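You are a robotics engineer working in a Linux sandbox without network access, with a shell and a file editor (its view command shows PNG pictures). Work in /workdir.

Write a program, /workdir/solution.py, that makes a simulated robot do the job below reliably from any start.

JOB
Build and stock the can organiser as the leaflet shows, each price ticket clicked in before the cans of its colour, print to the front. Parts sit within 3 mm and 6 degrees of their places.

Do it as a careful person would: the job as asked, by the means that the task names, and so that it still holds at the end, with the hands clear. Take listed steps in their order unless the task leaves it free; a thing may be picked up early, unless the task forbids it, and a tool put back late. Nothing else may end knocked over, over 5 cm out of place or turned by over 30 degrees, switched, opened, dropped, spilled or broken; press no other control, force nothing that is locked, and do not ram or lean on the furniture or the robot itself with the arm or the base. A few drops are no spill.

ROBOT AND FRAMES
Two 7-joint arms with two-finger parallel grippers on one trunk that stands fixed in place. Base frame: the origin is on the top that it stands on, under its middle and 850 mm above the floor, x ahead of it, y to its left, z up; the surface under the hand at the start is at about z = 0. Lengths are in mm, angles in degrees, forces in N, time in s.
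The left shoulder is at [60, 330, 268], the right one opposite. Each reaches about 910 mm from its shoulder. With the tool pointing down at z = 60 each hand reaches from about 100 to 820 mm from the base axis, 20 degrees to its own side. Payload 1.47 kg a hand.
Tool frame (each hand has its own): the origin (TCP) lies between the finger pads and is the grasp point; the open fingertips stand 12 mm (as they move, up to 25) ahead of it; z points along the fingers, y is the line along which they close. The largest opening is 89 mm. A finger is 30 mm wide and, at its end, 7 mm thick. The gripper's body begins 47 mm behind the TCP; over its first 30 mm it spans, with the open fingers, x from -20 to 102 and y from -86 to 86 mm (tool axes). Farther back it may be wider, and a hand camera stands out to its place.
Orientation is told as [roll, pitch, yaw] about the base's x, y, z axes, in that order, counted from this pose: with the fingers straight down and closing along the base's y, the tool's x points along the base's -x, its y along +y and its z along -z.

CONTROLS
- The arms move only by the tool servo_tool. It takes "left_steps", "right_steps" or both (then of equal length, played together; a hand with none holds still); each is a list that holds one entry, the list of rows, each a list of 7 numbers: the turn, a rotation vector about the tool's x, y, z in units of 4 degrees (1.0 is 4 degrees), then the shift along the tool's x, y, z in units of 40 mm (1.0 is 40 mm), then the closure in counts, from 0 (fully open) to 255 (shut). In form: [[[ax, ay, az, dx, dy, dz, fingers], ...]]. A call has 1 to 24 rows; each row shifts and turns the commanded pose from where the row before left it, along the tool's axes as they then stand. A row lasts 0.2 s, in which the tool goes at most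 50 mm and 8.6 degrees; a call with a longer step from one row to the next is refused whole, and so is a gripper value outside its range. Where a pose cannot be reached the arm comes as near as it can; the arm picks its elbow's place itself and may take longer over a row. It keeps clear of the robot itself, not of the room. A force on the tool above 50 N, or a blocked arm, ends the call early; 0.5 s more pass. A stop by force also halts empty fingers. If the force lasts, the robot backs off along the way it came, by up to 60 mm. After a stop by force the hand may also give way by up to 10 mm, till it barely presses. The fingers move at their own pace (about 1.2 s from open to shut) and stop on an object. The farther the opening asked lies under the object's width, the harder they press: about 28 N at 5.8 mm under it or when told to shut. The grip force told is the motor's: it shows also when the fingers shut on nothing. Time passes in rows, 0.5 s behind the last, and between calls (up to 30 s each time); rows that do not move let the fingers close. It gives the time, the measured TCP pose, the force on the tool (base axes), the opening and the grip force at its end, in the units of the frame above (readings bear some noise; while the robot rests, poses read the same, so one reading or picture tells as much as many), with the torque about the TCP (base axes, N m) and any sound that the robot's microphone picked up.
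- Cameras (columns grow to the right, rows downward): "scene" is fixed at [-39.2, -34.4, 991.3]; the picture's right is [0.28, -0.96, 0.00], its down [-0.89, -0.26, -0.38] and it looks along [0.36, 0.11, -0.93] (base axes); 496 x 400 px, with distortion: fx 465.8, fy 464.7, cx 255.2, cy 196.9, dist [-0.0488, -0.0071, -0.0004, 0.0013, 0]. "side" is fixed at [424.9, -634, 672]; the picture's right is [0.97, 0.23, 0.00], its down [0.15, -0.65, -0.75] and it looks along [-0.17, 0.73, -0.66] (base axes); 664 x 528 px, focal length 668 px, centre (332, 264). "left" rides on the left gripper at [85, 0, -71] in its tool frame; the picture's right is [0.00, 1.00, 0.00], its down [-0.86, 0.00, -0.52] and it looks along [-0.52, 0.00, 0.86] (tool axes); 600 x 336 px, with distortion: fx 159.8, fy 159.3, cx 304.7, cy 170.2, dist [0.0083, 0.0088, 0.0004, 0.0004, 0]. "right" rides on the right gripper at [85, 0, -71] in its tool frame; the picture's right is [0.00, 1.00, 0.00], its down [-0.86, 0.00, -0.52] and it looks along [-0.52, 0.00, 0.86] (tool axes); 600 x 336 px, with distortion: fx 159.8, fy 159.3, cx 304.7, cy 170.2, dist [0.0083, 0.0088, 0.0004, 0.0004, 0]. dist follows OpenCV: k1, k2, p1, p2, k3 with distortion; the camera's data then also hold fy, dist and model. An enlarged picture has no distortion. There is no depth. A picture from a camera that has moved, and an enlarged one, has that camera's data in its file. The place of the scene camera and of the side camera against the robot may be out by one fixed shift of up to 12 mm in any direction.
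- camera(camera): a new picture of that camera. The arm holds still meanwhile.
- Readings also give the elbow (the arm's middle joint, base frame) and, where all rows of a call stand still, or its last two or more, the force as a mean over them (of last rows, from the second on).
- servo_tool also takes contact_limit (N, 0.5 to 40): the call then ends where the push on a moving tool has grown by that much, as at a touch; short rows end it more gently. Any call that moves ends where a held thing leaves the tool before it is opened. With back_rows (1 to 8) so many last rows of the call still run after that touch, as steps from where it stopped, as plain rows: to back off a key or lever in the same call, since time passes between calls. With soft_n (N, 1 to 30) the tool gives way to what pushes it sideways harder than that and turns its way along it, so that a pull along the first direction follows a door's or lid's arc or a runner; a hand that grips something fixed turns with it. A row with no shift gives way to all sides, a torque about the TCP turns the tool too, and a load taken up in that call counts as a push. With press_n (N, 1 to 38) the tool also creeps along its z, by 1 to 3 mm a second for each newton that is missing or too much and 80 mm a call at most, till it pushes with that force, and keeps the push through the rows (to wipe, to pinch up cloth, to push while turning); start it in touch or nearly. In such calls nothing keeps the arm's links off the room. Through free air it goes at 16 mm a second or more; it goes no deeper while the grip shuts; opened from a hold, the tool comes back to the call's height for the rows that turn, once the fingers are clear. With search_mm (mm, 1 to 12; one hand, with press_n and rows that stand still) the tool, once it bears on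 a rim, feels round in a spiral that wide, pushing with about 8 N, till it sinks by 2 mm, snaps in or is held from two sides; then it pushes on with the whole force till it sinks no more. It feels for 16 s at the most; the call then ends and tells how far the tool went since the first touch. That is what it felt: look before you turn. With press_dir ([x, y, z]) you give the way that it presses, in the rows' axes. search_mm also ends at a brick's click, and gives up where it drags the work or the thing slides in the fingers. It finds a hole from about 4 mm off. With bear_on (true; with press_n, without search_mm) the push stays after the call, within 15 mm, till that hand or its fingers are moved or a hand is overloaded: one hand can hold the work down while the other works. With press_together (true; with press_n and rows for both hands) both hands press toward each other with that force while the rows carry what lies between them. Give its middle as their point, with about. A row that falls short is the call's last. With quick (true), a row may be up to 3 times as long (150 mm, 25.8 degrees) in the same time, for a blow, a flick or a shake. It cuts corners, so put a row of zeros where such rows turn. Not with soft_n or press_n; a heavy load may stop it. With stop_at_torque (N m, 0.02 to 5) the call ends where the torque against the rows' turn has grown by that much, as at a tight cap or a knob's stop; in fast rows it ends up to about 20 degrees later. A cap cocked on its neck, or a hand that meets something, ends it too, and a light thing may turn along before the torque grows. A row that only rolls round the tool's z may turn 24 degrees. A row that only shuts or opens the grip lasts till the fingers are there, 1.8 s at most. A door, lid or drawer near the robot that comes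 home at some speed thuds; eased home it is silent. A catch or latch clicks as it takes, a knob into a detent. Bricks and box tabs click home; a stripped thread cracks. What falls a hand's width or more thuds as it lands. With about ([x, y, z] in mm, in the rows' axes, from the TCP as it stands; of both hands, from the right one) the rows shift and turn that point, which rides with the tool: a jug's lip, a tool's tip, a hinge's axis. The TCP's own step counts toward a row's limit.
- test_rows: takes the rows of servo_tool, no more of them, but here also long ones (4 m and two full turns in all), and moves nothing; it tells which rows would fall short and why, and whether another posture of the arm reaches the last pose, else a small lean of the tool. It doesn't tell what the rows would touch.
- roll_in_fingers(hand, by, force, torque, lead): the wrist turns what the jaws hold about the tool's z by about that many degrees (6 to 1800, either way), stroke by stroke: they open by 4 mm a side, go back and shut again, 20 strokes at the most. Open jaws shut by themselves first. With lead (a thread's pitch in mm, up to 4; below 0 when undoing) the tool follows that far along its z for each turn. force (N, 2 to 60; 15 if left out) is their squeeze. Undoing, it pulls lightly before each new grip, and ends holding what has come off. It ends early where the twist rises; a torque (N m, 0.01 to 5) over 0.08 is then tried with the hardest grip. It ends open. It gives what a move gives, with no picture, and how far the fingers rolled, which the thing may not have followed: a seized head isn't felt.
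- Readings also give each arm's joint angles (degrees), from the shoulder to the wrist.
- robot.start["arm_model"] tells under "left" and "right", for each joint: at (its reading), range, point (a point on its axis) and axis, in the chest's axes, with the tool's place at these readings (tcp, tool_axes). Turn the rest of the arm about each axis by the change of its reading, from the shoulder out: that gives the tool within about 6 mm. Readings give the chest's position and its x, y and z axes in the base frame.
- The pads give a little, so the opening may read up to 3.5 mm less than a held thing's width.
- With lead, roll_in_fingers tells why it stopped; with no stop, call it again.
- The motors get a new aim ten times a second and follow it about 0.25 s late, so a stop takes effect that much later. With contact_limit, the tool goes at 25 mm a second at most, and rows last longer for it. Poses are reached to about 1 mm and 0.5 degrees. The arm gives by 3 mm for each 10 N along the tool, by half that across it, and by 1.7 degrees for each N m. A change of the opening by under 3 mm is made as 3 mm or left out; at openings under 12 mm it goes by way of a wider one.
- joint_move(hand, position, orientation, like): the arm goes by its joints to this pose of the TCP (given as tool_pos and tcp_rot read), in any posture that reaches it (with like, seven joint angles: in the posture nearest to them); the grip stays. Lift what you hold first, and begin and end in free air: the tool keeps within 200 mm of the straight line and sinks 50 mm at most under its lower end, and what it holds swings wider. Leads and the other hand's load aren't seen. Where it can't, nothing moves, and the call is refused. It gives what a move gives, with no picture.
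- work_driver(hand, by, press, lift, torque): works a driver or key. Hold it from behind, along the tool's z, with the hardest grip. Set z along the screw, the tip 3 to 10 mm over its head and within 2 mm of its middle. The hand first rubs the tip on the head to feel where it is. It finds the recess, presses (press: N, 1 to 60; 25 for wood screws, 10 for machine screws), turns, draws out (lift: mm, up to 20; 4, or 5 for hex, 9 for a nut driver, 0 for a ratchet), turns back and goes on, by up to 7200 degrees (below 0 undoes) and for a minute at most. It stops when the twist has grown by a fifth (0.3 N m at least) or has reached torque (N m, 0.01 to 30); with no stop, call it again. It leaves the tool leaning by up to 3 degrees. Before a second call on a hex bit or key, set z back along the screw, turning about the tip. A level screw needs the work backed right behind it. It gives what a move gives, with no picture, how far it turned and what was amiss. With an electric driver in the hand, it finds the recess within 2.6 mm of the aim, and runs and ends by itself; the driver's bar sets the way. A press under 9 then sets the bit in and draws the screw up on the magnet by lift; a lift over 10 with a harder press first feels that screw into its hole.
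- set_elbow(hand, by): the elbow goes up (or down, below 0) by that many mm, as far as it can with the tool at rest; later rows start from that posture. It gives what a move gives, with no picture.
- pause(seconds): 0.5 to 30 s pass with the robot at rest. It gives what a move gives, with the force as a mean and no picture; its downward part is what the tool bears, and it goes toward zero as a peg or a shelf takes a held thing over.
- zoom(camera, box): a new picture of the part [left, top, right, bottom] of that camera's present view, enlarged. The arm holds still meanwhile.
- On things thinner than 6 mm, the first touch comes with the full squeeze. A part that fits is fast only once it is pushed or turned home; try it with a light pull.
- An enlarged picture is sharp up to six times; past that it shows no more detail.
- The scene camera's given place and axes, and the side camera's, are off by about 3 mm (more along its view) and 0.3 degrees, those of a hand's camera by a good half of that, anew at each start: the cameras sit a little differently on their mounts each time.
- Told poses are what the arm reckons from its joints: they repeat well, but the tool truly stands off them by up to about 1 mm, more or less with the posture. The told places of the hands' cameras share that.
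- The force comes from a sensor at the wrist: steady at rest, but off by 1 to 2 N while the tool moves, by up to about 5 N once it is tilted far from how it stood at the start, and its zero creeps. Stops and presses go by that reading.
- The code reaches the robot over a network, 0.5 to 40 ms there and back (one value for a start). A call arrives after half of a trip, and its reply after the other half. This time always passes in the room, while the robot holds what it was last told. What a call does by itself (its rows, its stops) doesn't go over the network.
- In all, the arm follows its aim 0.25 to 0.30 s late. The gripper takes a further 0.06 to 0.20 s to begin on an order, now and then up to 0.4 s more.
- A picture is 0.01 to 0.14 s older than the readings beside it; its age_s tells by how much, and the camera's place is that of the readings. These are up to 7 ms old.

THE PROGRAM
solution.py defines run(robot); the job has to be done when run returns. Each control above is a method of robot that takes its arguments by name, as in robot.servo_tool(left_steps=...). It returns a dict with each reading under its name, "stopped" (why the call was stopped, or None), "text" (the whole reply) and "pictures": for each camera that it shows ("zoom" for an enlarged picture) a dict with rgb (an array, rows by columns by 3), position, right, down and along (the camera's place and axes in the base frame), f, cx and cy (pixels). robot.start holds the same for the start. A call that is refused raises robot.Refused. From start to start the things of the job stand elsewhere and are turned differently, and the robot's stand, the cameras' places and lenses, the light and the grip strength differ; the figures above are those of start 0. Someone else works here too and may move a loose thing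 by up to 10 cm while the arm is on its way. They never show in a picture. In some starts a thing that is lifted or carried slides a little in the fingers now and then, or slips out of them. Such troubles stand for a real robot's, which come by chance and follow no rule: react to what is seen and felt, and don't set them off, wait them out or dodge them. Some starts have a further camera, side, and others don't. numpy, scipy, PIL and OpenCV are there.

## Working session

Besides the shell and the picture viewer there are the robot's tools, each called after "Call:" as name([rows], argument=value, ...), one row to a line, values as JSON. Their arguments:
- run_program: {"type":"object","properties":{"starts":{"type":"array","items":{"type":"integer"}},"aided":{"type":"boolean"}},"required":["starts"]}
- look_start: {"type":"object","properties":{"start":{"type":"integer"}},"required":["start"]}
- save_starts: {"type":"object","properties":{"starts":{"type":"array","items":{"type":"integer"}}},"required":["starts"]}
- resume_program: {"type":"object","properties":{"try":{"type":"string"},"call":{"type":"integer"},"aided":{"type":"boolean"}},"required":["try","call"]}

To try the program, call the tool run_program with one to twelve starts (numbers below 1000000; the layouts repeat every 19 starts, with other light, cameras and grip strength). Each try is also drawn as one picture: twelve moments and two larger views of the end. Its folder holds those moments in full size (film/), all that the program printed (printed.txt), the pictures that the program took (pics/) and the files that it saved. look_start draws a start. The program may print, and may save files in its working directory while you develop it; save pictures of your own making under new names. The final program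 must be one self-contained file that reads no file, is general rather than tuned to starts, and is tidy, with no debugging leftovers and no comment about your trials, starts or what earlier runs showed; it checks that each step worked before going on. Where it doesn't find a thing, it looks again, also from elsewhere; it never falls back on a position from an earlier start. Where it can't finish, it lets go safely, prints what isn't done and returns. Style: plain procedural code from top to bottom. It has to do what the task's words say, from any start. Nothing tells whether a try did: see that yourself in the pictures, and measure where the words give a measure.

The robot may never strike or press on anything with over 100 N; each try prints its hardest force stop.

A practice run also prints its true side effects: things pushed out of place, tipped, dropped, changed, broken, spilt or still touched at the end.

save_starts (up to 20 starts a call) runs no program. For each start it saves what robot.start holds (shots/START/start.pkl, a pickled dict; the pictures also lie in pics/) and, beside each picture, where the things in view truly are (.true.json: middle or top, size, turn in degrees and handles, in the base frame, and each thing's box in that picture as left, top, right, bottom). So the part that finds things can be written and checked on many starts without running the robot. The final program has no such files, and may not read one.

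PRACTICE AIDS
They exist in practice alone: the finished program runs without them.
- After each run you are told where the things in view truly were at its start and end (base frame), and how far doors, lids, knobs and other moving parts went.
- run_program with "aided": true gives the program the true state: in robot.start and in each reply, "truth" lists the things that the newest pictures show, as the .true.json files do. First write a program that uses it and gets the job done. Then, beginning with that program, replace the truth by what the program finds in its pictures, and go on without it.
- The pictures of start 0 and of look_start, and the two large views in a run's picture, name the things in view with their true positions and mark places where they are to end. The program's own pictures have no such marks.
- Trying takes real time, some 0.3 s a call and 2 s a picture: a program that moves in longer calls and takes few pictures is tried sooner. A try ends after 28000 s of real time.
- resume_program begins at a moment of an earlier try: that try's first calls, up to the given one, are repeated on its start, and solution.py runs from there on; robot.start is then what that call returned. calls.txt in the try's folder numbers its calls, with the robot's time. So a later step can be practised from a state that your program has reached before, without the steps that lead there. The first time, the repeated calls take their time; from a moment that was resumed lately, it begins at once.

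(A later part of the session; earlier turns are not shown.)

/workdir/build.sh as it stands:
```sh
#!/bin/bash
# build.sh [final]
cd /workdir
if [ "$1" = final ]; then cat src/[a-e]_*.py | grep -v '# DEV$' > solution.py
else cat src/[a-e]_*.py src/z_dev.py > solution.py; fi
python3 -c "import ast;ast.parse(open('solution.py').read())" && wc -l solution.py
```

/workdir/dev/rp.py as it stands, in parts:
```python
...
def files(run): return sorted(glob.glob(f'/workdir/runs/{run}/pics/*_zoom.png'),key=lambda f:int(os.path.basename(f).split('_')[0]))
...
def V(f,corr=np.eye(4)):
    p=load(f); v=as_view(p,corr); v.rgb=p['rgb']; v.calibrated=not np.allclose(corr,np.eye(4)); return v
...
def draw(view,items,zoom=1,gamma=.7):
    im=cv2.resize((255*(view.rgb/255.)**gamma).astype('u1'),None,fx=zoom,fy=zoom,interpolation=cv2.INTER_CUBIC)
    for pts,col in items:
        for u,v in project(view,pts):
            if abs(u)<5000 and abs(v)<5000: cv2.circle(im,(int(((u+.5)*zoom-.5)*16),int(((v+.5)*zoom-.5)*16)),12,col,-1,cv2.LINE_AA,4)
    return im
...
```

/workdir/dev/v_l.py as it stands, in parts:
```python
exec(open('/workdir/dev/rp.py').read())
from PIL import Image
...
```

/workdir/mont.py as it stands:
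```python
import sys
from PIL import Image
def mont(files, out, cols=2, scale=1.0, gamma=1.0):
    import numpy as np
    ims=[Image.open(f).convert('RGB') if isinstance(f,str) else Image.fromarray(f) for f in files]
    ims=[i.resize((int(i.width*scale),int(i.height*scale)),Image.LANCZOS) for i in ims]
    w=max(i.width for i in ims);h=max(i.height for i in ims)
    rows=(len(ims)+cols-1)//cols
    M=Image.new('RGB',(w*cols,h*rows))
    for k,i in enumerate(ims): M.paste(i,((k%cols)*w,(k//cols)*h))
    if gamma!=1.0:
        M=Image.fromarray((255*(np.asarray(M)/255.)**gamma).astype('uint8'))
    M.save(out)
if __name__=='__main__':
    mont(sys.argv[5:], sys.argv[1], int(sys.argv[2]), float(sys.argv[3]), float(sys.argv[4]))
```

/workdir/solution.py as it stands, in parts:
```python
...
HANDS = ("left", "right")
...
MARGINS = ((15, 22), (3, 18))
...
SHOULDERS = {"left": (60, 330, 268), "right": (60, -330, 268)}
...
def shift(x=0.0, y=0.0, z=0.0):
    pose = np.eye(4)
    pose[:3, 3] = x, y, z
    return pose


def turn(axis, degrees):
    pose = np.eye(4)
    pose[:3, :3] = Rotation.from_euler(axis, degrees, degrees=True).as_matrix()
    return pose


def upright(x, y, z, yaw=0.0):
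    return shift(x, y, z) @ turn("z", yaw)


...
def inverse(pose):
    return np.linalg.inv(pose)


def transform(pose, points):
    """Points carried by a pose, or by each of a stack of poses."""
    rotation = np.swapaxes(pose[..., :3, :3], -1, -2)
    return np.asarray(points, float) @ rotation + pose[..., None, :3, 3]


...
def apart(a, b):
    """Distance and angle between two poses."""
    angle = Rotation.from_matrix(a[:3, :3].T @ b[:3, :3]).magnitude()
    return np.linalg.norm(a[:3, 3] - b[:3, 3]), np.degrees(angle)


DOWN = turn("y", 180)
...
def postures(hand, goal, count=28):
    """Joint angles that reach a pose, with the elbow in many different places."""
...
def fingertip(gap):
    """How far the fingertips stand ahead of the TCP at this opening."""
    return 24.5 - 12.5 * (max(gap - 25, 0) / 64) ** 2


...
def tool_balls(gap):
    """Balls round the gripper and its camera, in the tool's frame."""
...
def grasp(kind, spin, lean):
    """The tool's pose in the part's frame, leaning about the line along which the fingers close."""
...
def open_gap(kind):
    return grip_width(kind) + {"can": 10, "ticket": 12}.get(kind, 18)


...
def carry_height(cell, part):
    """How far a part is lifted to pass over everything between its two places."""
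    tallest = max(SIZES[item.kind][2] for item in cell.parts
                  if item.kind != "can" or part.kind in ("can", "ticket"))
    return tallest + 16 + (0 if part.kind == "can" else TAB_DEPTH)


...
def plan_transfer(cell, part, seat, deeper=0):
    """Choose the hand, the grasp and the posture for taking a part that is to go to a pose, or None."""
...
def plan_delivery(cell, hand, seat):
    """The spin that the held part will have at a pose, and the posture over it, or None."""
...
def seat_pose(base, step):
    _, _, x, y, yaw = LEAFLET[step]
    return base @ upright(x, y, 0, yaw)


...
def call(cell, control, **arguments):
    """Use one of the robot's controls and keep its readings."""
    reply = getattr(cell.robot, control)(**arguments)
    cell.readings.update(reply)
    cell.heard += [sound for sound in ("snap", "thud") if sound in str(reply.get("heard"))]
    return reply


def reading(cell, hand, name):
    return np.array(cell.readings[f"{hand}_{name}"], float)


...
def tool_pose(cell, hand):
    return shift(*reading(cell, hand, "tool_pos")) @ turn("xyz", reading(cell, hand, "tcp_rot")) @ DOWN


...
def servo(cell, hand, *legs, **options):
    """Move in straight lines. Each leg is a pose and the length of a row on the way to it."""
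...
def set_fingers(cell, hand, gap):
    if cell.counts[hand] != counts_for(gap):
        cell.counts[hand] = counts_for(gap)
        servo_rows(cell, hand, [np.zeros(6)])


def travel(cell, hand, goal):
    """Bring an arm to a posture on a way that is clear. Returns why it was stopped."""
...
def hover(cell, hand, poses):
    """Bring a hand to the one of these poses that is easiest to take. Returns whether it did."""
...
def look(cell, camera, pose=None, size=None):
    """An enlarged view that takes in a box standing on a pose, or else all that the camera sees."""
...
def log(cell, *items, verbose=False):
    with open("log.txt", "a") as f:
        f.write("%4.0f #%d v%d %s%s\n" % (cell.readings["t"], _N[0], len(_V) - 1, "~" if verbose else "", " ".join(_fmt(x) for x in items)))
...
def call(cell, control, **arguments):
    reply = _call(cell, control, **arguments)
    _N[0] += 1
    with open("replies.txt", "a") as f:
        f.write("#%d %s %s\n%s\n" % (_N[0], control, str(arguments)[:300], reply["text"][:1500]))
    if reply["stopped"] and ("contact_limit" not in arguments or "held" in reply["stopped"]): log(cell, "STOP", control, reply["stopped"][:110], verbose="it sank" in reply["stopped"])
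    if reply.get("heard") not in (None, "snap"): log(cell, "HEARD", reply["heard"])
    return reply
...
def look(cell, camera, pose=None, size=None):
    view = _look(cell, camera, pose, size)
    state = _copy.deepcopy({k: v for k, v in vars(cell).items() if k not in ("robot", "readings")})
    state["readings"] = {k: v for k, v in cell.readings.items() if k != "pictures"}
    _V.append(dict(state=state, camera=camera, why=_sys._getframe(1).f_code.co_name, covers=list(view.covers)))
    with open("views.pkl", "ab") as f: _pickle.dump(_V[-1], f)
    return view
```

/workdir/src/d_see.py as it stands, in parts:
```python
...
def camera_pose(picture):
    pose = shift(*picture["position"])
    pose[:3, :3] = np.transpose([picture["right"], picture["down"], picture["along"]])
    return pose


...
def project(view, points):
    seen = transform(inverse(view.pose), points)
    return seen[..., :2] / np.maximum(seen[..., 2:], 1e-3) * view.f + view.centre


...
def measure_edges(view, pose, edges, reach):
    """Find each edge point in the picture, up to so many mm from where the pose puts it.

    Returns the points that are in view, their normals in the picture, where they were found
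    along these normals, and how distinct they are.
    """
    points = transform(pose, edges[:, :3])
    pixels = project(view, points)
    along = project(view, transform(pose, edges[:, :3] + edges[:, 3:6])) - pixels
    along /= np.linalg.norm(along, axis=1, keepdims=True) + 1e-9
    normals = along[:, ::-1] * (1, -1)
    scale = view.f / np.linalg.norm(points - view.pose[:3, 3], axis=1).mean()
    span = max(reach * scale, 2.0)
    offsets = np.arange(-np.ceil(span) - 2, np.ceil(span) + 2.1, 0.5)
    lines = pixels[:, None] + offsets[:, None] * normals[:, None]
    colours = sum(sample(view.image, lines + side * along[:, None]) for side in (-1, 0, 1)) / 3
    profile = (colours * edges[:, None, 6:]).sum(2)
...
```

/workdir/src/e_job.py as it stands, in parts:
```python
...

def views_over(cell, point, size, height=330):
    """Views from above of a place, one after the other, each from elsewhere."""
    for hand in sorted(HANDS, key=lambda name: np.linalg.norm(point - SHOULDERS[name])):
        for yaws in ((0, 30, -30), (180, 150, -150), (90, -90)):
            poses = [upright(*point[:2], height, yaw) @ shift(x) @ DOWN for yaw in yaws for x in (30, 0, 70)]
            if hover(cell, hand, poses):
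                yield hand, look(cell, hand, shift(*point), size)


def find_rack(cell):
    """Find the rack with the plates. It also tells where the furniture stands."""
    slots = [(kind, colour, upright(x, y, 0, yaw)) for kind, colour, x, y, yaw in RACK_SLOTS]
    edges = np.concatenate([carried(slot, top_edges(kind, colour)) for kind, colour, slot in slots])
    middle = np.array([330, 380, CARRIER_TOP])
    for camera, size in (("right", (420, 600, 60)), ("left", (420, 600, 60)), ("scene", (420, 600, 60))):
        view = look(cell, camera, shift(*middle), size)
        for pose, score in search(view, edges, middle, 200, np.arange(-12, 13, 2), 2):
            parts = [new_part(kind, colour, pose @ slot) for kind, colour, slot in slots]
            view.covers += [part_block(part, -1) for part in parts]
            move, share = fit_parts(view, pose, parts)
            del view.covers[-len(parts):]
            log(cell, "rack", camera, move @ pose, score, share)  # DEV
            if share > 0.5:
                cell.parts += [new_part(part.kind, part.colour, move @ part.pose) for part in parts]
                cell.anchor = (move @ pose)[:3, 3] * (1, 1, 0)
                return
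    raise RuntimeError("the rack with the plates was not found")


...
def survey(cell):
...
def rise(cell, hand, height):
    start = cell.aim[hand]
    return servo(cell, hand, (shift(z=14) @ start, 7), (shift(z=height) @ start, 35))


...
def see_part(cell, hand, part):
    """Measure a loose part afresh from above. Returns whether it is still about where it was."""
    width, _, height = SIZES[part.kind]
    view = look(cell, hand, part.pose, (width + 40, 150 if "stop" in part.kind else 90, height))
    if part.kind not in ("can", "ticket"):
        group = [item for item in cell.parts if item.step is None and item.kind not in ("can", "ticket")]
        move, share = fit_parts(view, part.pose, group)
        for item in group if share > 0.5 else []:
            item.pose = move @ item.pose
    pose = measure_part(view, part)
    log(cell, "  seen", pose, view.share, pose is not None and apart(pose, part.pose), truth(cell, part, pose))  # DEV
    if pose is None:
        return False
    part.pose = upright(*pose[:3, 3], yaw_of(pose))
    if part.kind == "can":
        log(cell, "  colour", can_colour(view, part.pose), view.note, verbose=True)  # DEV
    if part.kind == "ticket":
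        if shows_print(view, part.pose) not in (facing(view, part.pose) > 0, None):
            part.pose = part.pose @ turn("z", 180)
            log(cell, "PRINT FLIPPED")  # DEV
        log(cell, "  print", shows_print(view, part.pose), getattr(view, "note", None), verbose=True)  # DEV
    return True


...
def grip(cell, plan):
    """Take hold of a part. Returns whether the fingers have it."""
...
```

```bash
cd /workdir && python3 - <<'E'
import re
s=open('src/d_see.py').read()
s=s.replace("""    points = transform(pose, edges[:, :3])
    pixels = project(view, points)
    along =""","""    points = transform(pose, edges[:, :3])
    pixels = project(view, points)
    along =""")
s=open('src/e_job.py').read()
s=s.replace("""    if part.kind not in ("can", "ticket"):
        group = [""","""    if part.kind not in ("can", "ticket") and part.step is None:
        group = [""")
open('src/e_job.py','w').write(s)
E
cat > dev/x_near.py <<'E'


def run(robot):
    cell = SimpleNamespace(robot=robot, readings=dict(robot.start), heard=[], parts=[], base=None, anchor=None,
                           margins=MARGINS[0], active="right", corrections={}, vacated=[], failed={hand: [] for hand in HANDS},
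                           held=dict.fromkeys(HANDS), counts=dict.fromkeys(HANDS, 0))
    cell.aim = {hand: tool_pose(cell, hand) for hand in HANDS}
    cell.mounts = {hand: inverse(cell.aim[hand]) @ camera_pose(robot.start["pictures"][hand]) for hand in HANDS}
    def frame(p, z, y):
        T = shift(*p); T[:3, :3] = np.transpose([np.cross(y, z), y, z]); return T
    def edge(p, y, w):  # approach along +y of the part
        return frame(p, np.array([0, 1., 0]), np.array(y, float)) @ shift(z=1.7 - fingertip(w))
    cases = [("low stop edge/top", edge((0, 0, 8), (1, 0, 0), 52), 52, grasp("low stop", 0, 0), 22),
             ("tall stop edge/top", edge((0, 0, 12), (1, 0, 0), 52), 52, grasp("tall stop", 0, 0), 22),
             ("divider edge/top", edge((0, 0, 27.5), (0, 0, 1), 55), 55, shift(45) @ grasp("divider", 0, 0), 22),
             ("ticket ends/ends", edge((0, 0, 0), (1, 0, 0), 48), 48, grasp("ticket", 0, 0), 60),
             ("tip to tip", frame((0, 0, -19), np.array([0, 0, 1.]), np.array([0, 1., 0])), 4, grasp("low stop", 0, 0), 22)]
    for name, g1, w1, g2, w2 in cases:
        b1, b2 = tool_balls(w1), tool_balls(w2)
        best = None
        for s1 in (0, 180):
            for s2 in (0, 180):
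                a, b = g1 @ turn("z", s1), g2 @ turn("z", s2)
                d = (cdist(transform(a, b1[:, :3]), transform(b, b2[:, :3])) - b1[:, 3:] - b2[:, 3])
                key = (round(d.min()), round(d[b1[:, 3] > 10][:, b2[:, 3] > 10].min()))
                if best is None or key > best[0]: best = key, a, b
        key, g1, g2 = best
        z1, z2 = g1[:3, 2], g2[:3, 2]
        across = (z2 - z1) / np.linalg.norm(z2 - z1)
        up = -(z1 + z2) if np.linalg.norm(z1 + z2) > .1 else np.array([1., 0, 0])
        up = up / np.linalg.norm(up)
        P = shift(360, 0, 300) @ inverse(frame((0, 0, 20), up, across))
        set_fingers(cell, "left", w1); set_fingers(cell, "right", w2)
        ok = True
        for hand, T in (("right", P @ g2 @ shift(z=-130)), ("left", P @ g1), ("right", P @ g2 @ shift(z=-70))):
            q = postures(hand, T)
            if not len(q): log(cell, name, hand, "no posture"); ok = False; break
            q = q[np.argmin(np.abs(q[:, [2, 4]]).sum(1))]
            ang = Rotation.from_matrix((T @ DOWN)[:3, :3]).as_euler("xyz", degrees=True)
            try:
                r = call(cell, "joint_move", hand=hand, position=T[:3, 3].tolist(), orientation=ang.tolist(), like=q.tolist())
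            except robot.Refused as e:
                log(cell, name, hand, "refused", str(e)); ok = False; break
            cell.aim[hand] = T
            log(cell, name, hand, q, apart(tool_pose(cell, hand), T))
        if not ok: continue
        for back in (40, 25, 15, 8, 0):
            servo(cell, "right", (P @ g2 @ shift(z=-back), 5), contact_limit=8)
            d = (cdist(transform(tool_pose(cell, "left"), b1[:, :3]), transform(tool_pose(cell, "right"), b2[:, :3])) - b1[:, 3:] - b2[:, 3])
            log(cell, "  back", back, "gap", d.min(), d[b1[:, 3] > 10][:, b2[:, 3] > 10].min(), "off R", (inverse(P @ g2 @ shift(z=-back)) @ tool_pose(cell, "right"))[:3, 3], "off L", apart(tool_pose(cell, "left"), P @ g1), reading(cell, "right", "contact_force"), key)
        call(cell, "camera", camera="scene")
        servo(cell, "right", (P @ g2 @ shift(z=-130), 25))
        servo(cell, "left", (P @ g1 @ shift(z=-100), 25))
E
./build.sh && cat dev/x_near.py >> solution.py
```

```text
1561 solution.py
```

Call:
run_program(starts=[0], aided=true)

```text
start 0: the program ran to its end; ended at 84 s after 62 calls; force stops 0; side effects: bottle tipped; bottle was pushed out of place; picture: runs/023_start0/film.png
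truly, at the start (base frame, mm): organiser base middle [287.0, 57.0, 9.0], turned -89.0 degrees; lane divider middle [355.0, 391.0, 39.0], turned 0.0 degrees; lane divider middle [355.0, 335.0, 39.0], turned 0.0 degrees; lane divider middle [355.0, 279.0, 39.0], turned 0.0 degrees; lane divider middle [355.0, 223.0, 39.0], turned 0.0 degrees; low stop middle [205.0, 379.0, 31.0], turned -90.0 degrees; low stop middle [205.0, 307.0, 31.0], turned -90.0 degrees; low stop middle [205.0, 235.0, 31.0], turned -90.0 degrees; tall stop middle [250.0, 379.0, 49.0], turned -90.0 degrees; tall stop middle [250.0, 307.0, 49.0], turned -90.0 degrees; tall stop middle [250.0, 235.0, 49.0], turned -90.0 degrees; stout can middle [285.0, -274.0, 72.0], turned 4.0 degrees; stout can middle [375.0, -124.0, 72.0], turned -21.0 degrees; pale ale can middle [276.0, -130.0, 72.0], turned 29.0 degrees; pale ale can middle [380.0, -196.0, 72.0], turned 4.0 degrees; pilsner can middle [280.0, -202.0, 72.0], turned 54.0 degrees
truly, at the end (base frame, mm): organiser base middle [287.0, 57.0, 9.0], turned -89.0 degrees; lane divider middle [355.0, 391.0, 39.0], turned 0.0 degrees; lane divider middle [355.0, 335.0, 39.0], turned 0.0 degrees; lane divider middle [355.0, 279.0, 39.0], turned 0.0 degrees; lane divider middle [355.0, 223.0, 39.0], turned 0.0 degrees; low stop middle [205.0, 379.0, 31.0], turned -90.0 degrees; low stop middle [205.0, 307.0, 31.0], turned -90.0 degrees; low stop middle [205.0, 235.0, 31.0], turned -90.0 degrees; tall stop middle [250.0, 379.0, 49.0], turned -90.0 degrees; tall stop middle [250.0, 307.0, 49.0], turned -90.0 degrees; tall stop middle [250.0, 235.0, 49.0], turned -90.0 degrees; stout can middle [232.0, -251.0, 58.0], turned 25.0 degrees; stout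 can middle [375.0, -124.0, 72.0], turned -21.0 degrees; pale ale can middle [276.0, -130.0, 72.0], turned 29.0 degrees; pale ale can middle [380.0, -196.0, 72.0], turned 4.0 degrees; pilsner can middle [279.0, -202.0, 72.0], turned 54.0 degrees
<frozen runpy>:88: UserWarning: Gimbal lock detected. Setting third angle to zero since it is not possible to uniquely determine all angles.
```

```bash
cd /workdir && cut -c1-200 runs/023_start0/log.txt
```

```text
   8 #3 v-1 low stop edge/top right (78.4 -54.2 -41.9 134.6 -0.40 58.1 40.8) (0.56 0.14)
  11 #4 v-1 STOP joint_move stopped (left hand): the arm was blocked (forearm on something outside); the commanded pose is now the measure
  11 #4 v-1 low stop edge/top left (89.3 -44.8 -50.3 145.4 0.85 34.9 128.5) (144.8 177.6)
  12 #5 v-1 low stop edge/top right (81.3 -49.1 -43.7 140.1 1.8 47.4 39.1) (0.17 0.14)
  14 #6 v-1   back 40 gap 107.5 107.5 off R (0.00 0.14 0.28) off L (144.2 177.6) (0.30 0.20 -0.30) (10 37)
  15 #7 v-1   back 25 gap 99.0 99.0 off R (-0.70 0.00 -0.01) off L (144.2 177.6) (0.30 0.20 -0.30) (10 37)
  16 #8 v-1   back 15 gap 93.8 93.8 off R (-0.20 0.14 0.17) off L (144.2 177.6) (0.40 0.20 -0.10) (10 37)
  17 #9 v-1   back 8 gap 90.6 90.6 off R (0.00 0.14 -0.04) off L (144.2 177.6) (0.20 0.20 -0.50) (10 37)
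  18 #10 v-1   back 0 gap 87.4 87.4 off R (-0.10 0.49 0.37) off L (144.2 177.6) (0.20 0.20 -0.40) (10 37)
  22 #14 v-1 tall stop edge/top right (74.5 -54.1 -40.0 130.6 2.2 64.2 38.6) (0.44 0.22)
  24 #15 v-1 STOP joint_move stopped (left hand): the arm was blocked (forearm on something outside); the commanded pose is now the measure
  24 #15 v-1 tall stop edge/top left (89.8 -44.6 -50.2 144.8 0.69 35.0 129.1) (168.5 150.4)
  25 #16 v-1 tall stop edge/top right (79.7 -52.6 -42.7 137.2 -0.04 53.7 40.5) (0.31 0.10)
  26 #17 v-1   back 40 gap 164.6 182.6 off R (0.20 0.57 -0.08) off L (168.6 150.3) (0.40 -0.30 -0.10) (24 63)
  28 #18 v-1   back 25 gap 154.9 175.9 off R (0.40 -0.07 0.55) off L (168.6 150.3) (-0.10 0.10 -0.40) (24 63)
  29 #19 v-1   back 15 gap 149.4 169.6 off R (-0.60 -0.07 0.45) off L (168.6 150.3) (0.40 -0.30 -0.20) (24 63)
  30 #20 v-1   back 8 gap 145.3 165.0 off R (0.00 -0.49 0.66) off L (168.6 150.3) (0.00 -0.30 -0.20) (24 63)
  31 #21 v-1   back 0 gap 142.4 161.1 off R (0.40 0.21 0.02) off L (168.6 150.3) (0.20 -0.10 -0.20) (24 63)
  36 #26 v-1 divider edge/top right (72.9 -60.3 -34.6 138.9 0.83 61.4 44.4) (0.57 0.36)
  37 #27 v-1 STOP joint_move stopped (left hand): the arm was blocked (forearm on something outside); the commanded pose is now the measure
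  37 #27 v-1 divider edge/top left (92.1 -43.8 -50.2 142.8 0.01 35.3 41.3) (228.3 57.6)
  38 #28 v-1 divider edge/top right (78.8 -57.9 -37.7 145.2 -2.4 50.3 47.0) (1.0 0.14)
  40 #29 v-1   back 40 gap 191.5 208.3 off R (-0.40 0.35 0.08) off L (228.3 57.7) (-0.10 -0.30 -0.20) (15 21)
  41 #30 v-1   back 25 gap 184.3 202.4 off R (-0.40 0.14 0.56) off L (228.3 57.7) (-0.10 0.20 -0.50) (15 21)
  42 #31 v-1   back 15 gap 180.3 199.2 off R (0.40 0.07 -0.03) off L (228.3 57.7) (-0.20 0.20 -0.20) (15 21)
  43 #32 v-1   back 8 gap 177.5 197.0 off R (-0.20 -0.21 0.32) off L (228.3 57.7) (0.20 0.00 0.00) (15 21)
  44 #33 v-1   back 0 gap 175.2 195.4 off R (0.40 0.42 0.59) off L (228.3 57.7) (-0.10 0.00 -0.20) (15 21)
  52 #39 v-1 ticket ends/ends right (73.4 -50.7 -39.1 133.4 5.5 59.4 -53.6) (0.31 0.18)
  55 #40 v-1 STOP joint_move stopped (left hand): the arm was blocked (forearm on something outside); the commanded pose is now the measure
  55 #40 v-1 ticket ends/ends left (88.1 -45.2 -50.3 146.3 1.2 34.9 127.3) (305.8 133.1)
  56 #41 v-1 ticket ends/ends right (80.7 -48.9 -42.9 139.1 2.5 48.5 -51.1) (0.58 0.26)
  58 #42 v-1   back 40 gap 193.5 216.5 off R (0.10 0.30 -0.37) off L (306.0 133.1) (0.10 0.10 -0.30) (7 48)
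  59 #43 v-1   back 25 gap 187.5 211.9 off R (-0.18 -0.30 0.33) off L (306.0 133.1) (0.10 -0.20 -0.10) (7 48)
  60 #44 v-1   back 15 gap 183.8 209.1 off R (-0.04 0.10 0.37) off L (306.0 133.1) (0.10 0.00 0.00) (7 48)
  61 #45 v-1   back 8 gap 182.0 207.8 off R (-0.32 -0.20 0.30) off L (306.0 133.1) (-0.20 0.10 -0.40) (7 48)
  62 #46 v-1   back 0 gap 179.5 206.0 off R (-0.04 -0.50 0.93) off L (306.0 133.1) (0.30 0.20 0.20) (7 48)
  71 #52 v-1 STOP joint_move stopped (right hand): the arm was blocked (hand on something outside); the commanded pose is now the measured 
  71 #52 v-1 tip to tip right (-11.8 -15.1 -2.2 153.9 79.1 98.7 40.4) (6.1 2.3)
  74 #53 v-1 tip to tip left (9.0 -15.9 0.97 154.7 97.7 83.7 -139.2) (0.92 0.20)
  75 #54 v-1 tip to tip right (-0.16 -16.7 -0.48 155.5 89.4 90.3 41.2) (10.6 1.7)
  77 #55 v-1   back 40 gap 45.6 112.6 off R (-6.6 -2.8 1.0) off L (0.32 0.14) (0.30 0.60 -0.80) (9 73)
  78 #56 v-1   back 25 gap 31.0 97.5 off R (-4.4 -1.3 1.0) off L (0.24 0.10) (0.20 0.40 -0.70) (9 73)
  79 #57 v-1   back 15 gap 21.9 87.9 off R (-1.4 -0.40 0.60) off L (0.22 0.10) (0.40 0.40 -0.50) (9 73)
  80 #58 v-1   back 8 gap 16.0 81.6 off R (0.90 0.10 0.00) off L (0.22 0.20) (0.40 0.30 -0.50) (9 73)
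  81 #59 v-1   back 0 gap 8.8 73.5 off R (-0.20 0.20 0.10) off L (0.22 0.14) (0.40 0.60 -0.70) (9 73)
```

```bash
cd /workdir && python3 - <<'E'
s=open('src/e_job.py').read()
old=s[s.index('def views_over('):s.index('def find_rack(')]
new='''def views_over(cell, point, size, height=330, ahead=30):
    """Views from above of a place, one after the other, each from elsewhere."""
    for hand in sorted(HANDS, key=lambda name: np.linalg.norm(point - SHOULDERS[name])):
        for side in (0, 180, 90, -90):
            poses = [upright(*point[:2], height, side + yaw) @ shift(ahead + x) @ DOWN
                     for yaw in (0, 30, -30) for x in (0, -30, 40)]
            if hover(cell, hand, poses):
                yield hand, look(cell, hand, shift(*point), size)


'''
s=s.replace(old,new)
s=s.replace('''def run(robot):
    cell = SimpleNamespace(robot=robot, readings=dict(robot.start), heard=[], parts=[], base=None, anchor=None,
                           margins=MARGINS[0], active="right", corrections={}, vacated=[], failed={hand: [] for hand in HANDS},
                           held=dict.fromkeys(HANDS), counts=dict.fromkeys(HANDS, 0))
    cell.aim = {hand: tool_pose(cell, hand) for hand in HANDS}
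    cell.mounts = {hand: inverse(cell.aim[hand]) @ camera_pose(robot.start["pictures"][hand]) for hand in HANDS}
''','''def new_cell(robot):
    """All that is known about the robot and its surroundings."""
    cell = SimpleNamespace(robot=robot, readings=dict(robot.start), heard=[], parts=[], base=None, anchor=None,
                           margins=MARGINS[0], active="right", corrections={}, vacated=[], failed={hand: [] for hand in HANDS},
                           held=dict.fromkeys(HANDS), counts=dict.fromkeys(HANDS, 0))
    cell.aim = {hand: tool_pose(cell, hand) for hand in HANDS}
    cell.mounts = {hand: inverse(cell.aim[hand]) @ camera_pose(robot.start["pictures"][hand]) for hand in HANDS}
    return cell


def run(robot):
    cell = new_cell(robot)
''')
open('src/e_job.py','w').write(s)
E
cat > dev/x_drop.py <<'E'


def sample_views(cell, part, point):
    n = 0
    for hand, view in views_over(cell, point, (260, 260, 40), 240, -30):
        n += 1
        if n == 4: break
    log(cell, "SAMPLE", part.kind, part.colour, point, n)


def run(robot):
    cell = new_cell(robot)
    survey(cell)
    rng = np.random.default_rng(int(cell.base[0, 3] * 10))
    by = lambda kind: [p for p in cell.parts if p.kind == kind]
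    side = int(rng.integers(2))
    jobs = [(by("tall stop")[side], None), (by("divider")[3 - side], None), (by("low stop")[2 - 2 * side], None),
            (by("ticket")[rng.integers(3)], None), (by("divider")[0], 7 + side), (by("low stop")[2 * side], 3 + 2 * (1 - side))]
    for part, step in jobs:
        seat = part.pose if step is None else seat_pose(cell.base, step)
        plan = plan_transfer(cell, part, seat)
        if not plan: continue
        hand = plan.hand
        log(cell, 0, part.kind, part.colour, hand, "lean", plan.lean)
        try:
            if not grip(cell, plan): continue
        except RuntimeError as e:
            log(cell, "ERROR", e); continue
        start = cell.aim[hand]
        rise(cell, hand, carry_height(cell, part))
        if step is not None:
            d = plan_delivery(cell, hand, seat)
            travel(cell, hand, d[1])
        over = cell.aim[hand]
        h = rng.uniform(0, 65)
        off = seat[:3, 1] * rng.uniform(1.2, 3) * rng.choice([-1, 1]) + seat[:3, 0] * rng.normal() * 1.5
        servo(cell, hand, (shift(*off) @ shift(z=-h) @ over, 30))
        set_fingers(cell, hand, open_gap(part.kind) + 6)
        cell.held[hand] = None
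        servo(cell, hand, (shift(z=30) @ over, 30))
        cell.parts = [p for p in cell.parts if p is not part]
        log(cell, "dropped from", carry_height(cell, part) - h, off, cell.heard)
        sample_views(cell, part, seat[:3, 3])
    log(cell, "end")
E
./build.sh && cat dev/x_drop.py >> solution.py
```

```text
1568 solution.py
```

Call:
run_program(starts=[0,4,7,11,14,15], aided=true)

```text
start 0: the program ran to its end; ended at 187 s after 152 calls; force stops 0; side effects: none; picture: runs/024_start0/film.png
truly, at the start (base frame, mm): organiser base middle [287.0, 57.0, 9.0], turned -89.0 degrees; lane divider middle [355.0, 391.0, 39.0], turned 0.0 degrees; lane divider middle [355.0, 335.0, 39.0], turned 0.0 degrees; lane divider middle [355.0, 279.0, 39.0], turned 0.0 degrees; lane divider middle [355.0, 223.0, 39.0], turned 0.0 degrees; low stop middle [205.0, 379.0, 31.0], turned -90.0 degrees; low stop middle [205.0, 307.0, 31.0], turned -90.0 degrees; low stop middle [205.0, 235.0, 31.0], turned -90.0 degrees; tall stop middle [250.0, 379.0, 49.0], turned -90.0 degrees; tall stop middle [250.0, 307.0, 49.0], turned -90.0 degrees; tall stop middle [250.0, 235.0, 49.0], turned -90.0 degrees; stout can middle [285.0, -274.0, 72.0], turned 4.0 degrees; stout can middle [375.0, -124.0, 72.0], turned -21.0 degrees; pale ale can middle [276.0, -130.0, 72.0], turned 29.0 degrees; pale ale can middle [380.0, -196.0, 72.0], turned 4.0 degrees; pilsner can middle [280.0, -202.0, 72.0], turned 54.0 degrees
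truly, at the end (base frame, mm): organiser base middle [287.0, 57.0, 9.0], turned -89.0 degrees; lane divider middle [355.0, 391.0, 39.0], turned 0.0 degrees; lane divider middle [356.0, 335.0, 39.0], turned 0.0 degrees; lane divider middle [355.0, 279.0, 39.0], turned 0.0 degrees; lane divider middle [295.0, 91.0, 41.0], turned 1.0 degrees; low stop middle [205.0, 379.0, 31.0], turned -90.0 degrees; low stop middle [205.0, 307.0, 31.0], turned -90.0 degrees; low stop middle [205.0, 235.0, 31.0], turned -90.0 degrees; tall stop middle [250.0, 379.0, 49.0], turned -90.0 degrees; tall stop middle [247.0, 307.0, 49.0], turned -90.0 degrees; tall stop middle [250.0, 235.0, 49.0], turned -90.0 degrees; stout can middle [285.0, -274.0, 72.0], turned 4.0 degrees; stout can middle [375.0, -124.0, 72.0], turned -21.0 degrees; pale ale can middle [276.0, -130.0, 72.0], turned 29.0 degrees; pale ale can middle [380.0, -196.0, 72.0], turned 4.0 degrees; pilsner can middle [280.0, -202.0, 72.0], turned 54.0 degrees

start 4: the program ran to its end; ended at 249 s after 197 calls; force stops 0; side effects: none; picture: runs/024_start4/film.png
truly, at the start (base frame, mm): organiser base middle [259.0, 265.0, 9.0], turned -88.0 degrees; lane divider middle [355.0, 591.0, 39.0], turned 0.0 degrees; lane divider middle [355.0, 535.0, 39.0], turned 0.0 degrees; lane divider middle [355.0, 479.0, 39.0], turned 0.0 degrees; lane divider middle [355.0, 423.0, 39.0], turned 0.0 degrees; low stop middle [205.0, 579.0, 31.0], turned -90.0 degrees; low stop middle [205.0, 507.0, 31.0], turned -90.0 degrees; low stop middle [205.0, 435.0, 31.0], turned -90.0 degrees; tall stop middle [250.0, 579.0, 49.0], turned -90.0 degrees; tall stop middle [250.0, 507.0, 49.0], turned -90.0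 degrees; tall stop middle [250.0, 435.0, 49.0], turned -90.0 degrees; stout can middle [280.0, -79.0, 72.0], turned 0.0 degrees; stout can middle [364.0, 76.0, 72.0], turned -8.0 degrees; pale ale can middle [280.0, 65.0, 72.0], turned 25.0 degrees; pale ale can middle [380.0, -7.0, 72.0], turned 0.0 degrees; pilsner can middle [280.0, -7.0, 72.0], turned 50.0 degrees
truly, at the end (base frame, mm): organiser base middle [259.0, 265.0, 9.0], turned -88.0 degrees; lane divider middle [341.0, 639.0, 12.0], turned 2.0 degrees; lane divider middle [355.0, 535.0, 39.0], turned 0.0 degrees; lane divider middle [355.0, 479.0, 39.0], turned 0.0 degrees; lane divider middle [262.0, 194.0, 20.0], turned 2.0 degrees; low stop middle [205.0, 579.0, 31.0], turned -90.0 degrees; low stop middle [205.0, 507.0, 31.0], turned -90.0 degrees; low stop middle [203.0, 435.0, 31.0], turned -90.0 degrees; tall stop middle [250.0, 579.0, 49.0], turned -90.0 degrees; tall stop middle [250.0, 507.0, 49.0], turned -90.0 degrees; tall stop middle [219.0, 444.0, 44.0], turned -100.0 degrees; stout can middle [280.0, -79.0, 72.0], turned 0.0 degrees; stout can middle [364.0, 76.0, 72.0], turned -8.0 degrees; pale ale can middle [280.0, 65.0, 72.0], turned 25.0 degrees; pale ale can middle [380.0, -7.0, 72.0], turned 0.0 degrees; pilsner can middle [280.0, -7.0, 72.0], turned 50.0 degrees

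start 7: the program ran to its end; ended at 278 s after 217 calls; force stops 0; side effects: none; picture: runs/024_start7/film.png
truly, at the start (base frame, mm): organiser base middle [316.0, 103.0, 9.0], turned -87.0 degrees; lane divider middle [358.0, 447.0, 39.0], turned 2.0 degrees; lane divider middle [360.0, 391.0, 39.0], turned 2.0 degrees; lane divider middle [362.0, 335.0, 39.0], turned 2.0 degrees; lane divider middle [365.0, 279.0, 39.0], turned 2.0 degrees; low stop middle [208.0, 429.0, 31.0], turned -88.0 degrees; low stop middle [211.0, 357.0, 31.0], turned -88.0 degrees; low stop middle [214.0, 285.0, 31.0], turned -88.0 degrees; tall stop middle [253.0, 431.0, 49.0], turned -88.0 degrees; tall stop middle [256.0, 359.0, 49.0], turned -88.0 degrees; tall stop middle [259.0, 287.0, 49.0], turned -88.0 degrees; stout can middle [280.0, -229.0, 72.0], turned 0.0 degrees; stout can middle [370.0, -77.0, 72.0], turned 81.0 degrees; pale ale can middle [272.0, -69.0, 72.0], turned -31.0 degrees; pale ale can middle [380.0, -157.0, 72.0], turned 0.0 degrees; pilsner can middle [280.0, -157.0, 72.0], turned 50.0 degrees
truly, at the end (base frame, mm): organiser base middle [316.0, 103.0, 9.0], turned -87.0 degrees; lane divider middle [358.0, 447.0, 39.0], turned 2.0 degrees; lane divider middle [360.0, 391.0, 39.0], turned 2.0 degrees; lane divider middle [362.0, 335.0, 39.0], turned 2.0 degrees; lane divider middle [331.0, 37.0, 20.0], turned 3.0 degrees; low stop middle [208.0, 429.0, 31.0], turned -88.0 degrees; low stop middle [211.0, 357.0, 31.0], turned -88.0 degrees; low stop middle [258.0, 166.0, 33.0], turned -87.0 degrees; tall stop middle [253.0, 431.0, 49.0], turned -88.0 degrees; tall stop middle [256.0, 359.0, 49.0], turned -88.0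 degrees; tall stop middle [301.0, 291.0, 18.0], turned -73.0 degrees; stout can middle [280.0, -229.0, 72.0], turned 0.0 degrees; stout can middle [370.0, -77.0, 72.0], turned 81.0 degrees; pale ale can middle [272.0, -69.0, 72.0], turned -31.0 degrees; pale ale can middle [380.0, -157.0, 72.0], turned 0.0 degrees; pilsner can middle [280.0, -157.0, 72.0], turned 50.0 degrees

start 11: the program ran to its end; ended at 209 s after 175 calls; force stops 0; side effects: none; picture: runs/024_start11/film.png
truly, at the start (base frame, mm): organiser base middle [326.0, 107.0, 9.0], turned -93.0 degrees; lane divider middle [390.0, 439.0, 39.0], turned -1.0 degrees; lane divider middle [389.0, 383.0, 39.0], turned -1.0 degrees; lane divider middle [388.0, 327.0, 39.0], turned -1.0 degrees; lane divider middle [386.0, 271.0, 39.0], turned -1.0 degrees; low stop middle [240.0, 431.0, 31.0], turned -91.0 degrees; low stop middle [238.0, 359.0, 31.0], turned -91.0 degrees; low stop middle [237.0, 287.0, 31.0], turned -91.0 degrees; tall stop middle [285.0, 430.0, 49.0], turned -91.0 degrees; tall stop middle [283.0, 358.0, 49.0], turned -91.0 degrees; tall stop middle [282.0, 286.0, 49.0], turned -91.0 degrees; stout can middle [330.0, -226.0, 72.0], turned -1.0 degrees; stout can middle [434.0, -85.0, 72.0], turned -26.0 degrees; pale ale can middle [334.0, -82.0, 72.0], turned 24.0 degrees; pale ale can middle [432.0, -157.0, 72.0], turned -1.0 degrees; pilsner can middle [332.0, -154.0, 72.0], turned 49.0 degrees
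truly, at the end (base frame, mm): organiser base middle [326.0, 107.0, 9.0], turned -93.0 degrees; lane divider middle [390.0, 439.0, 39.0], turned -1.0 degrees; lane divider middle [390.0, 403.0, 18.0], turned -1.0 degrees; lane divider middle [388.0, 327.0, 39.0], turned -1.0 degrees; lane divider middle [334.0, 106.0, 20.0], turned -4.0 degrees; low stop middle [240.0, 431.0, 31.0], turned -91.0 degrees; low stop middle [238.0, 359.0, 31.0], turned -91.0 degrees; low stop middle [237.0, 287.0, 31.0], turned -91.0 degrees; tall stop middle [285.0, 430.0, 49.0], turned -92.0 degrees; tall stop middle [284.0, 373.0, 18.0], turned -96.0 degrees; tall stop middle [282.0, 286.0, 49.0], turned -91.0 degrees; stout can middle [330.0, -226.0, 72.0], turned -1.0 degrees; stout can middle [434.0, -85.0, 72.0], turned -26.0 degrees; pale ale can middle [334.0, -82.0, 72.0], turned 24.0 degrees; pale ale can middle [432.0, -157.0, 72.0], turned -1.0 degrees; pilsner can middle [332.0, -154.0, 72.0], turned 49.0 degrees

start 14: the program ran to its end; ended at 228 s after 183 calls; force stops 0; side effects: none; picture: runs/024_start14/film.png
truly, at the start (base frame, mm): organiser base middle [334.0, 101.0, 9.0], turned -91.0 degrees; lane divider middle [355.0, 441.0, 39.0], turned 0.0 degrees; lane divider middle [355.0, 385.0, 39.0], turned 0.0 degrees; lane divider middle [355.0, 329.0, 39.0], turned 0.0 degrees; lane divider middle [355.0, 273.0, 39.0], turned 0.0 degrees; low stop middle [205.0, 429.0, 31.0], turned -90.0 degrees; low stop middle [205.0, 357.0, 31.0], turned -90.0 degrees; low stop middle [205.0, 285.0, 31.0], turned -90.0 degrees; tall stop middle [250.0, 429.0, 49.0], turned -90.0 degrees; tall stop middle [250.0, 357.0, 49.0], turned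 -90.0 degrees; tall stop middle [250.0, 285.0, 49.0], turned -90.0 degrees; stout can middle [280.0, -229.0, 72.0], turned 0.0 degrees; stout can middle [397.0, -86.0, 72.0], turned -103.0 degrees; pale ale can middle [290.0, -68.0, 72.0], turned -82.0 degrees; pale ale can middle [380.0, -157.0, 72.0], turned 0.0 degrees; pilsner can middle [280.0, -157.0, 72.0], turned 50.0 degrees
truly, at the end (base frame, mm): organiser base middle [334.0, 101.0, 9.0], turned -91.0 degrees; lane divider middle [355.0, 441.0, 39.0], turned 0.0 degrees; lane divider middle [356.0, 385.0, 39.0], turned 0.0 degrees; lane divider middle [356.0, 326.0, 39.0], turned 0.0 degrees; lane divider middle [343.0, 134.0, 41.0], turned -1.0 degrees; low stop middle [205.0, 429.0, 31.0], turned -90.0 degrees; low stop middle [205.0, 357.0, 31.0], turned -90.0 degrees; low stop middle [205.0, 285.0, 31.0], turned -90.0 degrees; tall stop middle [250.0, 429.0, 49.0], turned -90.0 degrees; tall stop middle [276.0, 343.0, 46.0], turned -124.0 degrees; tall stop middle [250.0, 285.0, 49.0], turned -90.0 degrees; stout can middle [280.0, -229.0, 72.0], turned 0.0 degrees; stout can middle [397.0, -86.0, 72.0], turned -103.0 degrees; pale ale can middle [290.0, -68.0, 72.0], turned -82.0 degrees; pale ale can middle [380.0, -157.0, 72.0], turned 0.0 degrees; pilsner can middle [280.0, -157.0, 72.0], turned 50.0 degrees

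start 15: the program ran to its end; ended at 209 s after 170 calls; force stops 0; side effects: none; picture: runs/024_start15/film.png
truly, at the start (base frame, mm): organiser base middle [357.0, 263.0, 9.0], turned -91.0 degrees; lane divider middle [396.0, 597.0, 39.0], turned 1.0 degrees; lane divider middle [397.0, 541.0, 39.0], turned 1.0 degrees; lane divider middle [399.0, 485.0, 39.0], turned 1.0 degrees; lane divider middle [400.0, 429.0, 39.0], turned 1.0 degrees; low stop middle [246.0, 582.0, 31.0], turned -89.0 degrees; low stop middle [248.0, 510.0, 31.0], turned -89.0 degrees; low stop middle [250.0, 438.0, 31.0], turned -89.0 degrees; tall stop middle [291.0, 583.0, 49.0], turned -89.0 degrees; tall stop middle [293.0, 511.0, 49.0], turned -89.0 degrees; tall stop middle [295.0, 439.0, 49.0], turned -89.0 degrees; stout can middle [324.0, -71.0, 72.0], turned -5.0 degrees; stout can middle [435.0, 64.0, 72.0], turned -30.0 degrees; pale ale can middle [335.0, 72.0, 72.0], turned 20.0 degrees; pale ale can middle [429.0, -7.0, 72.0], turned -5.0 degrees; pilsner can middle [330.0, 1.0, 72.0], turned 45.0 degrees
truly, at the end (base frame, mm): organiser base middle [357.0, 263.0, 9.0], turned -91.0 degrees; lane divider middle [400.0, 647.0, 11.0], turned 0.0 degrees; lane divider middle [397.0, 541.0, 39.0], turned 1.0 degrees; lane divider middle [399.0, 485.0, 39.0], turned 1.0 degrees; lane divider middle [368.0, 226.0, 51.0], turned 179.0 degrees; low stop middle [246.0, 582.0, 31.0], turned -89.0 degrees; low stop middle [248.0, 510.0, 31.0], turned -89.0 degrees; low stop middle [250.0, 438.0, 31.0], turned -89.0 degrees; tall stop middle [291.0, 583.0, 49.0], turned -89.0 degrees; tall stop middle [293.0, 511.0, 49.0], turned -89.0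 degrees; tall stop middle [298.0, 438.0, 49.0], turned -89.0 degrees; stout can middle [324.0, -71.0, 72.0], turned -4.0 degrees; stout can middle [435.0, 64.0, 72.0], turned -29.0 degrees; pale ale can middle [335.0, 72.0, 72.0], turned 21.0 degrees; pale ale can middle [429.0, -7.0, 72.0], turned -4.0 degrees; pilsner can middle [330.0, 1.0, 72.0], turned 46.0 degrees
```

```bash
cd /workdir && cat > dev/samples.py <<'E'
def samples(pattern='024_*'):
    out=[]
    for d in sorted(glob.glob('/workdir/runs/'+pattern),key=lambda d:(d.split('/')[-1][:3],int(d.split('start')[1]))):
        for l in open(d+'/log.txt'):
            if 'SAMPLE' in l:
                w=l.replace('(',' ').replace(')',' ').split(); k=int(w[2][1:]); n=int(w[-1])
                out.append(SimpleNamespace(run=os.path.basename(d),ks=list(range(k-n+1,k+1)),kind=' '.join(w[4:-5]),colour=w[-5],point=np.array(w[-4:-1],float)))
    return out
E
cat > dev/v_s.py <<'E'
exec(open('/workdir/dev/rp.py').read()); exec(open('/workdir/dev/samples.py').read())
from PIL import Image
S=samples(); ims=[]
for i,s in enumerate(S):
    im=draw(V(files(s.run)[s.ks[0]]),[],1,.8); h,w=im.shape[:2]
    im=cv2.resize(im[:,w//2-int(h*.6):w//2+int(h*.6)],(228,190)); cv2.putText(im,f'{i} {s.kind} {s.colour} {len(s.ks)}',(2,12),0,.42,(255,255,0),1); ims.append(im)
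n=6; ims+=[ims[0]*0]*(-len(ims)%n)
Image.fromarray(np.vstack([np.hstack(ims[j:j+n]) for j in range(0,len(ims),n)])).save('v/a.png')
E
python3 dev/v_s.py; grep -h "STOP\|ERROR\|LOST\|REFUSED\|NO WAY" runs/024*/log.txt | cut -c1-150
```

```text
 228 #180 v41 LOST low stop green <205.6 433.5 16.0|-90.2> (thud)
 249 #197 v44 ERROR a plate is lost
```

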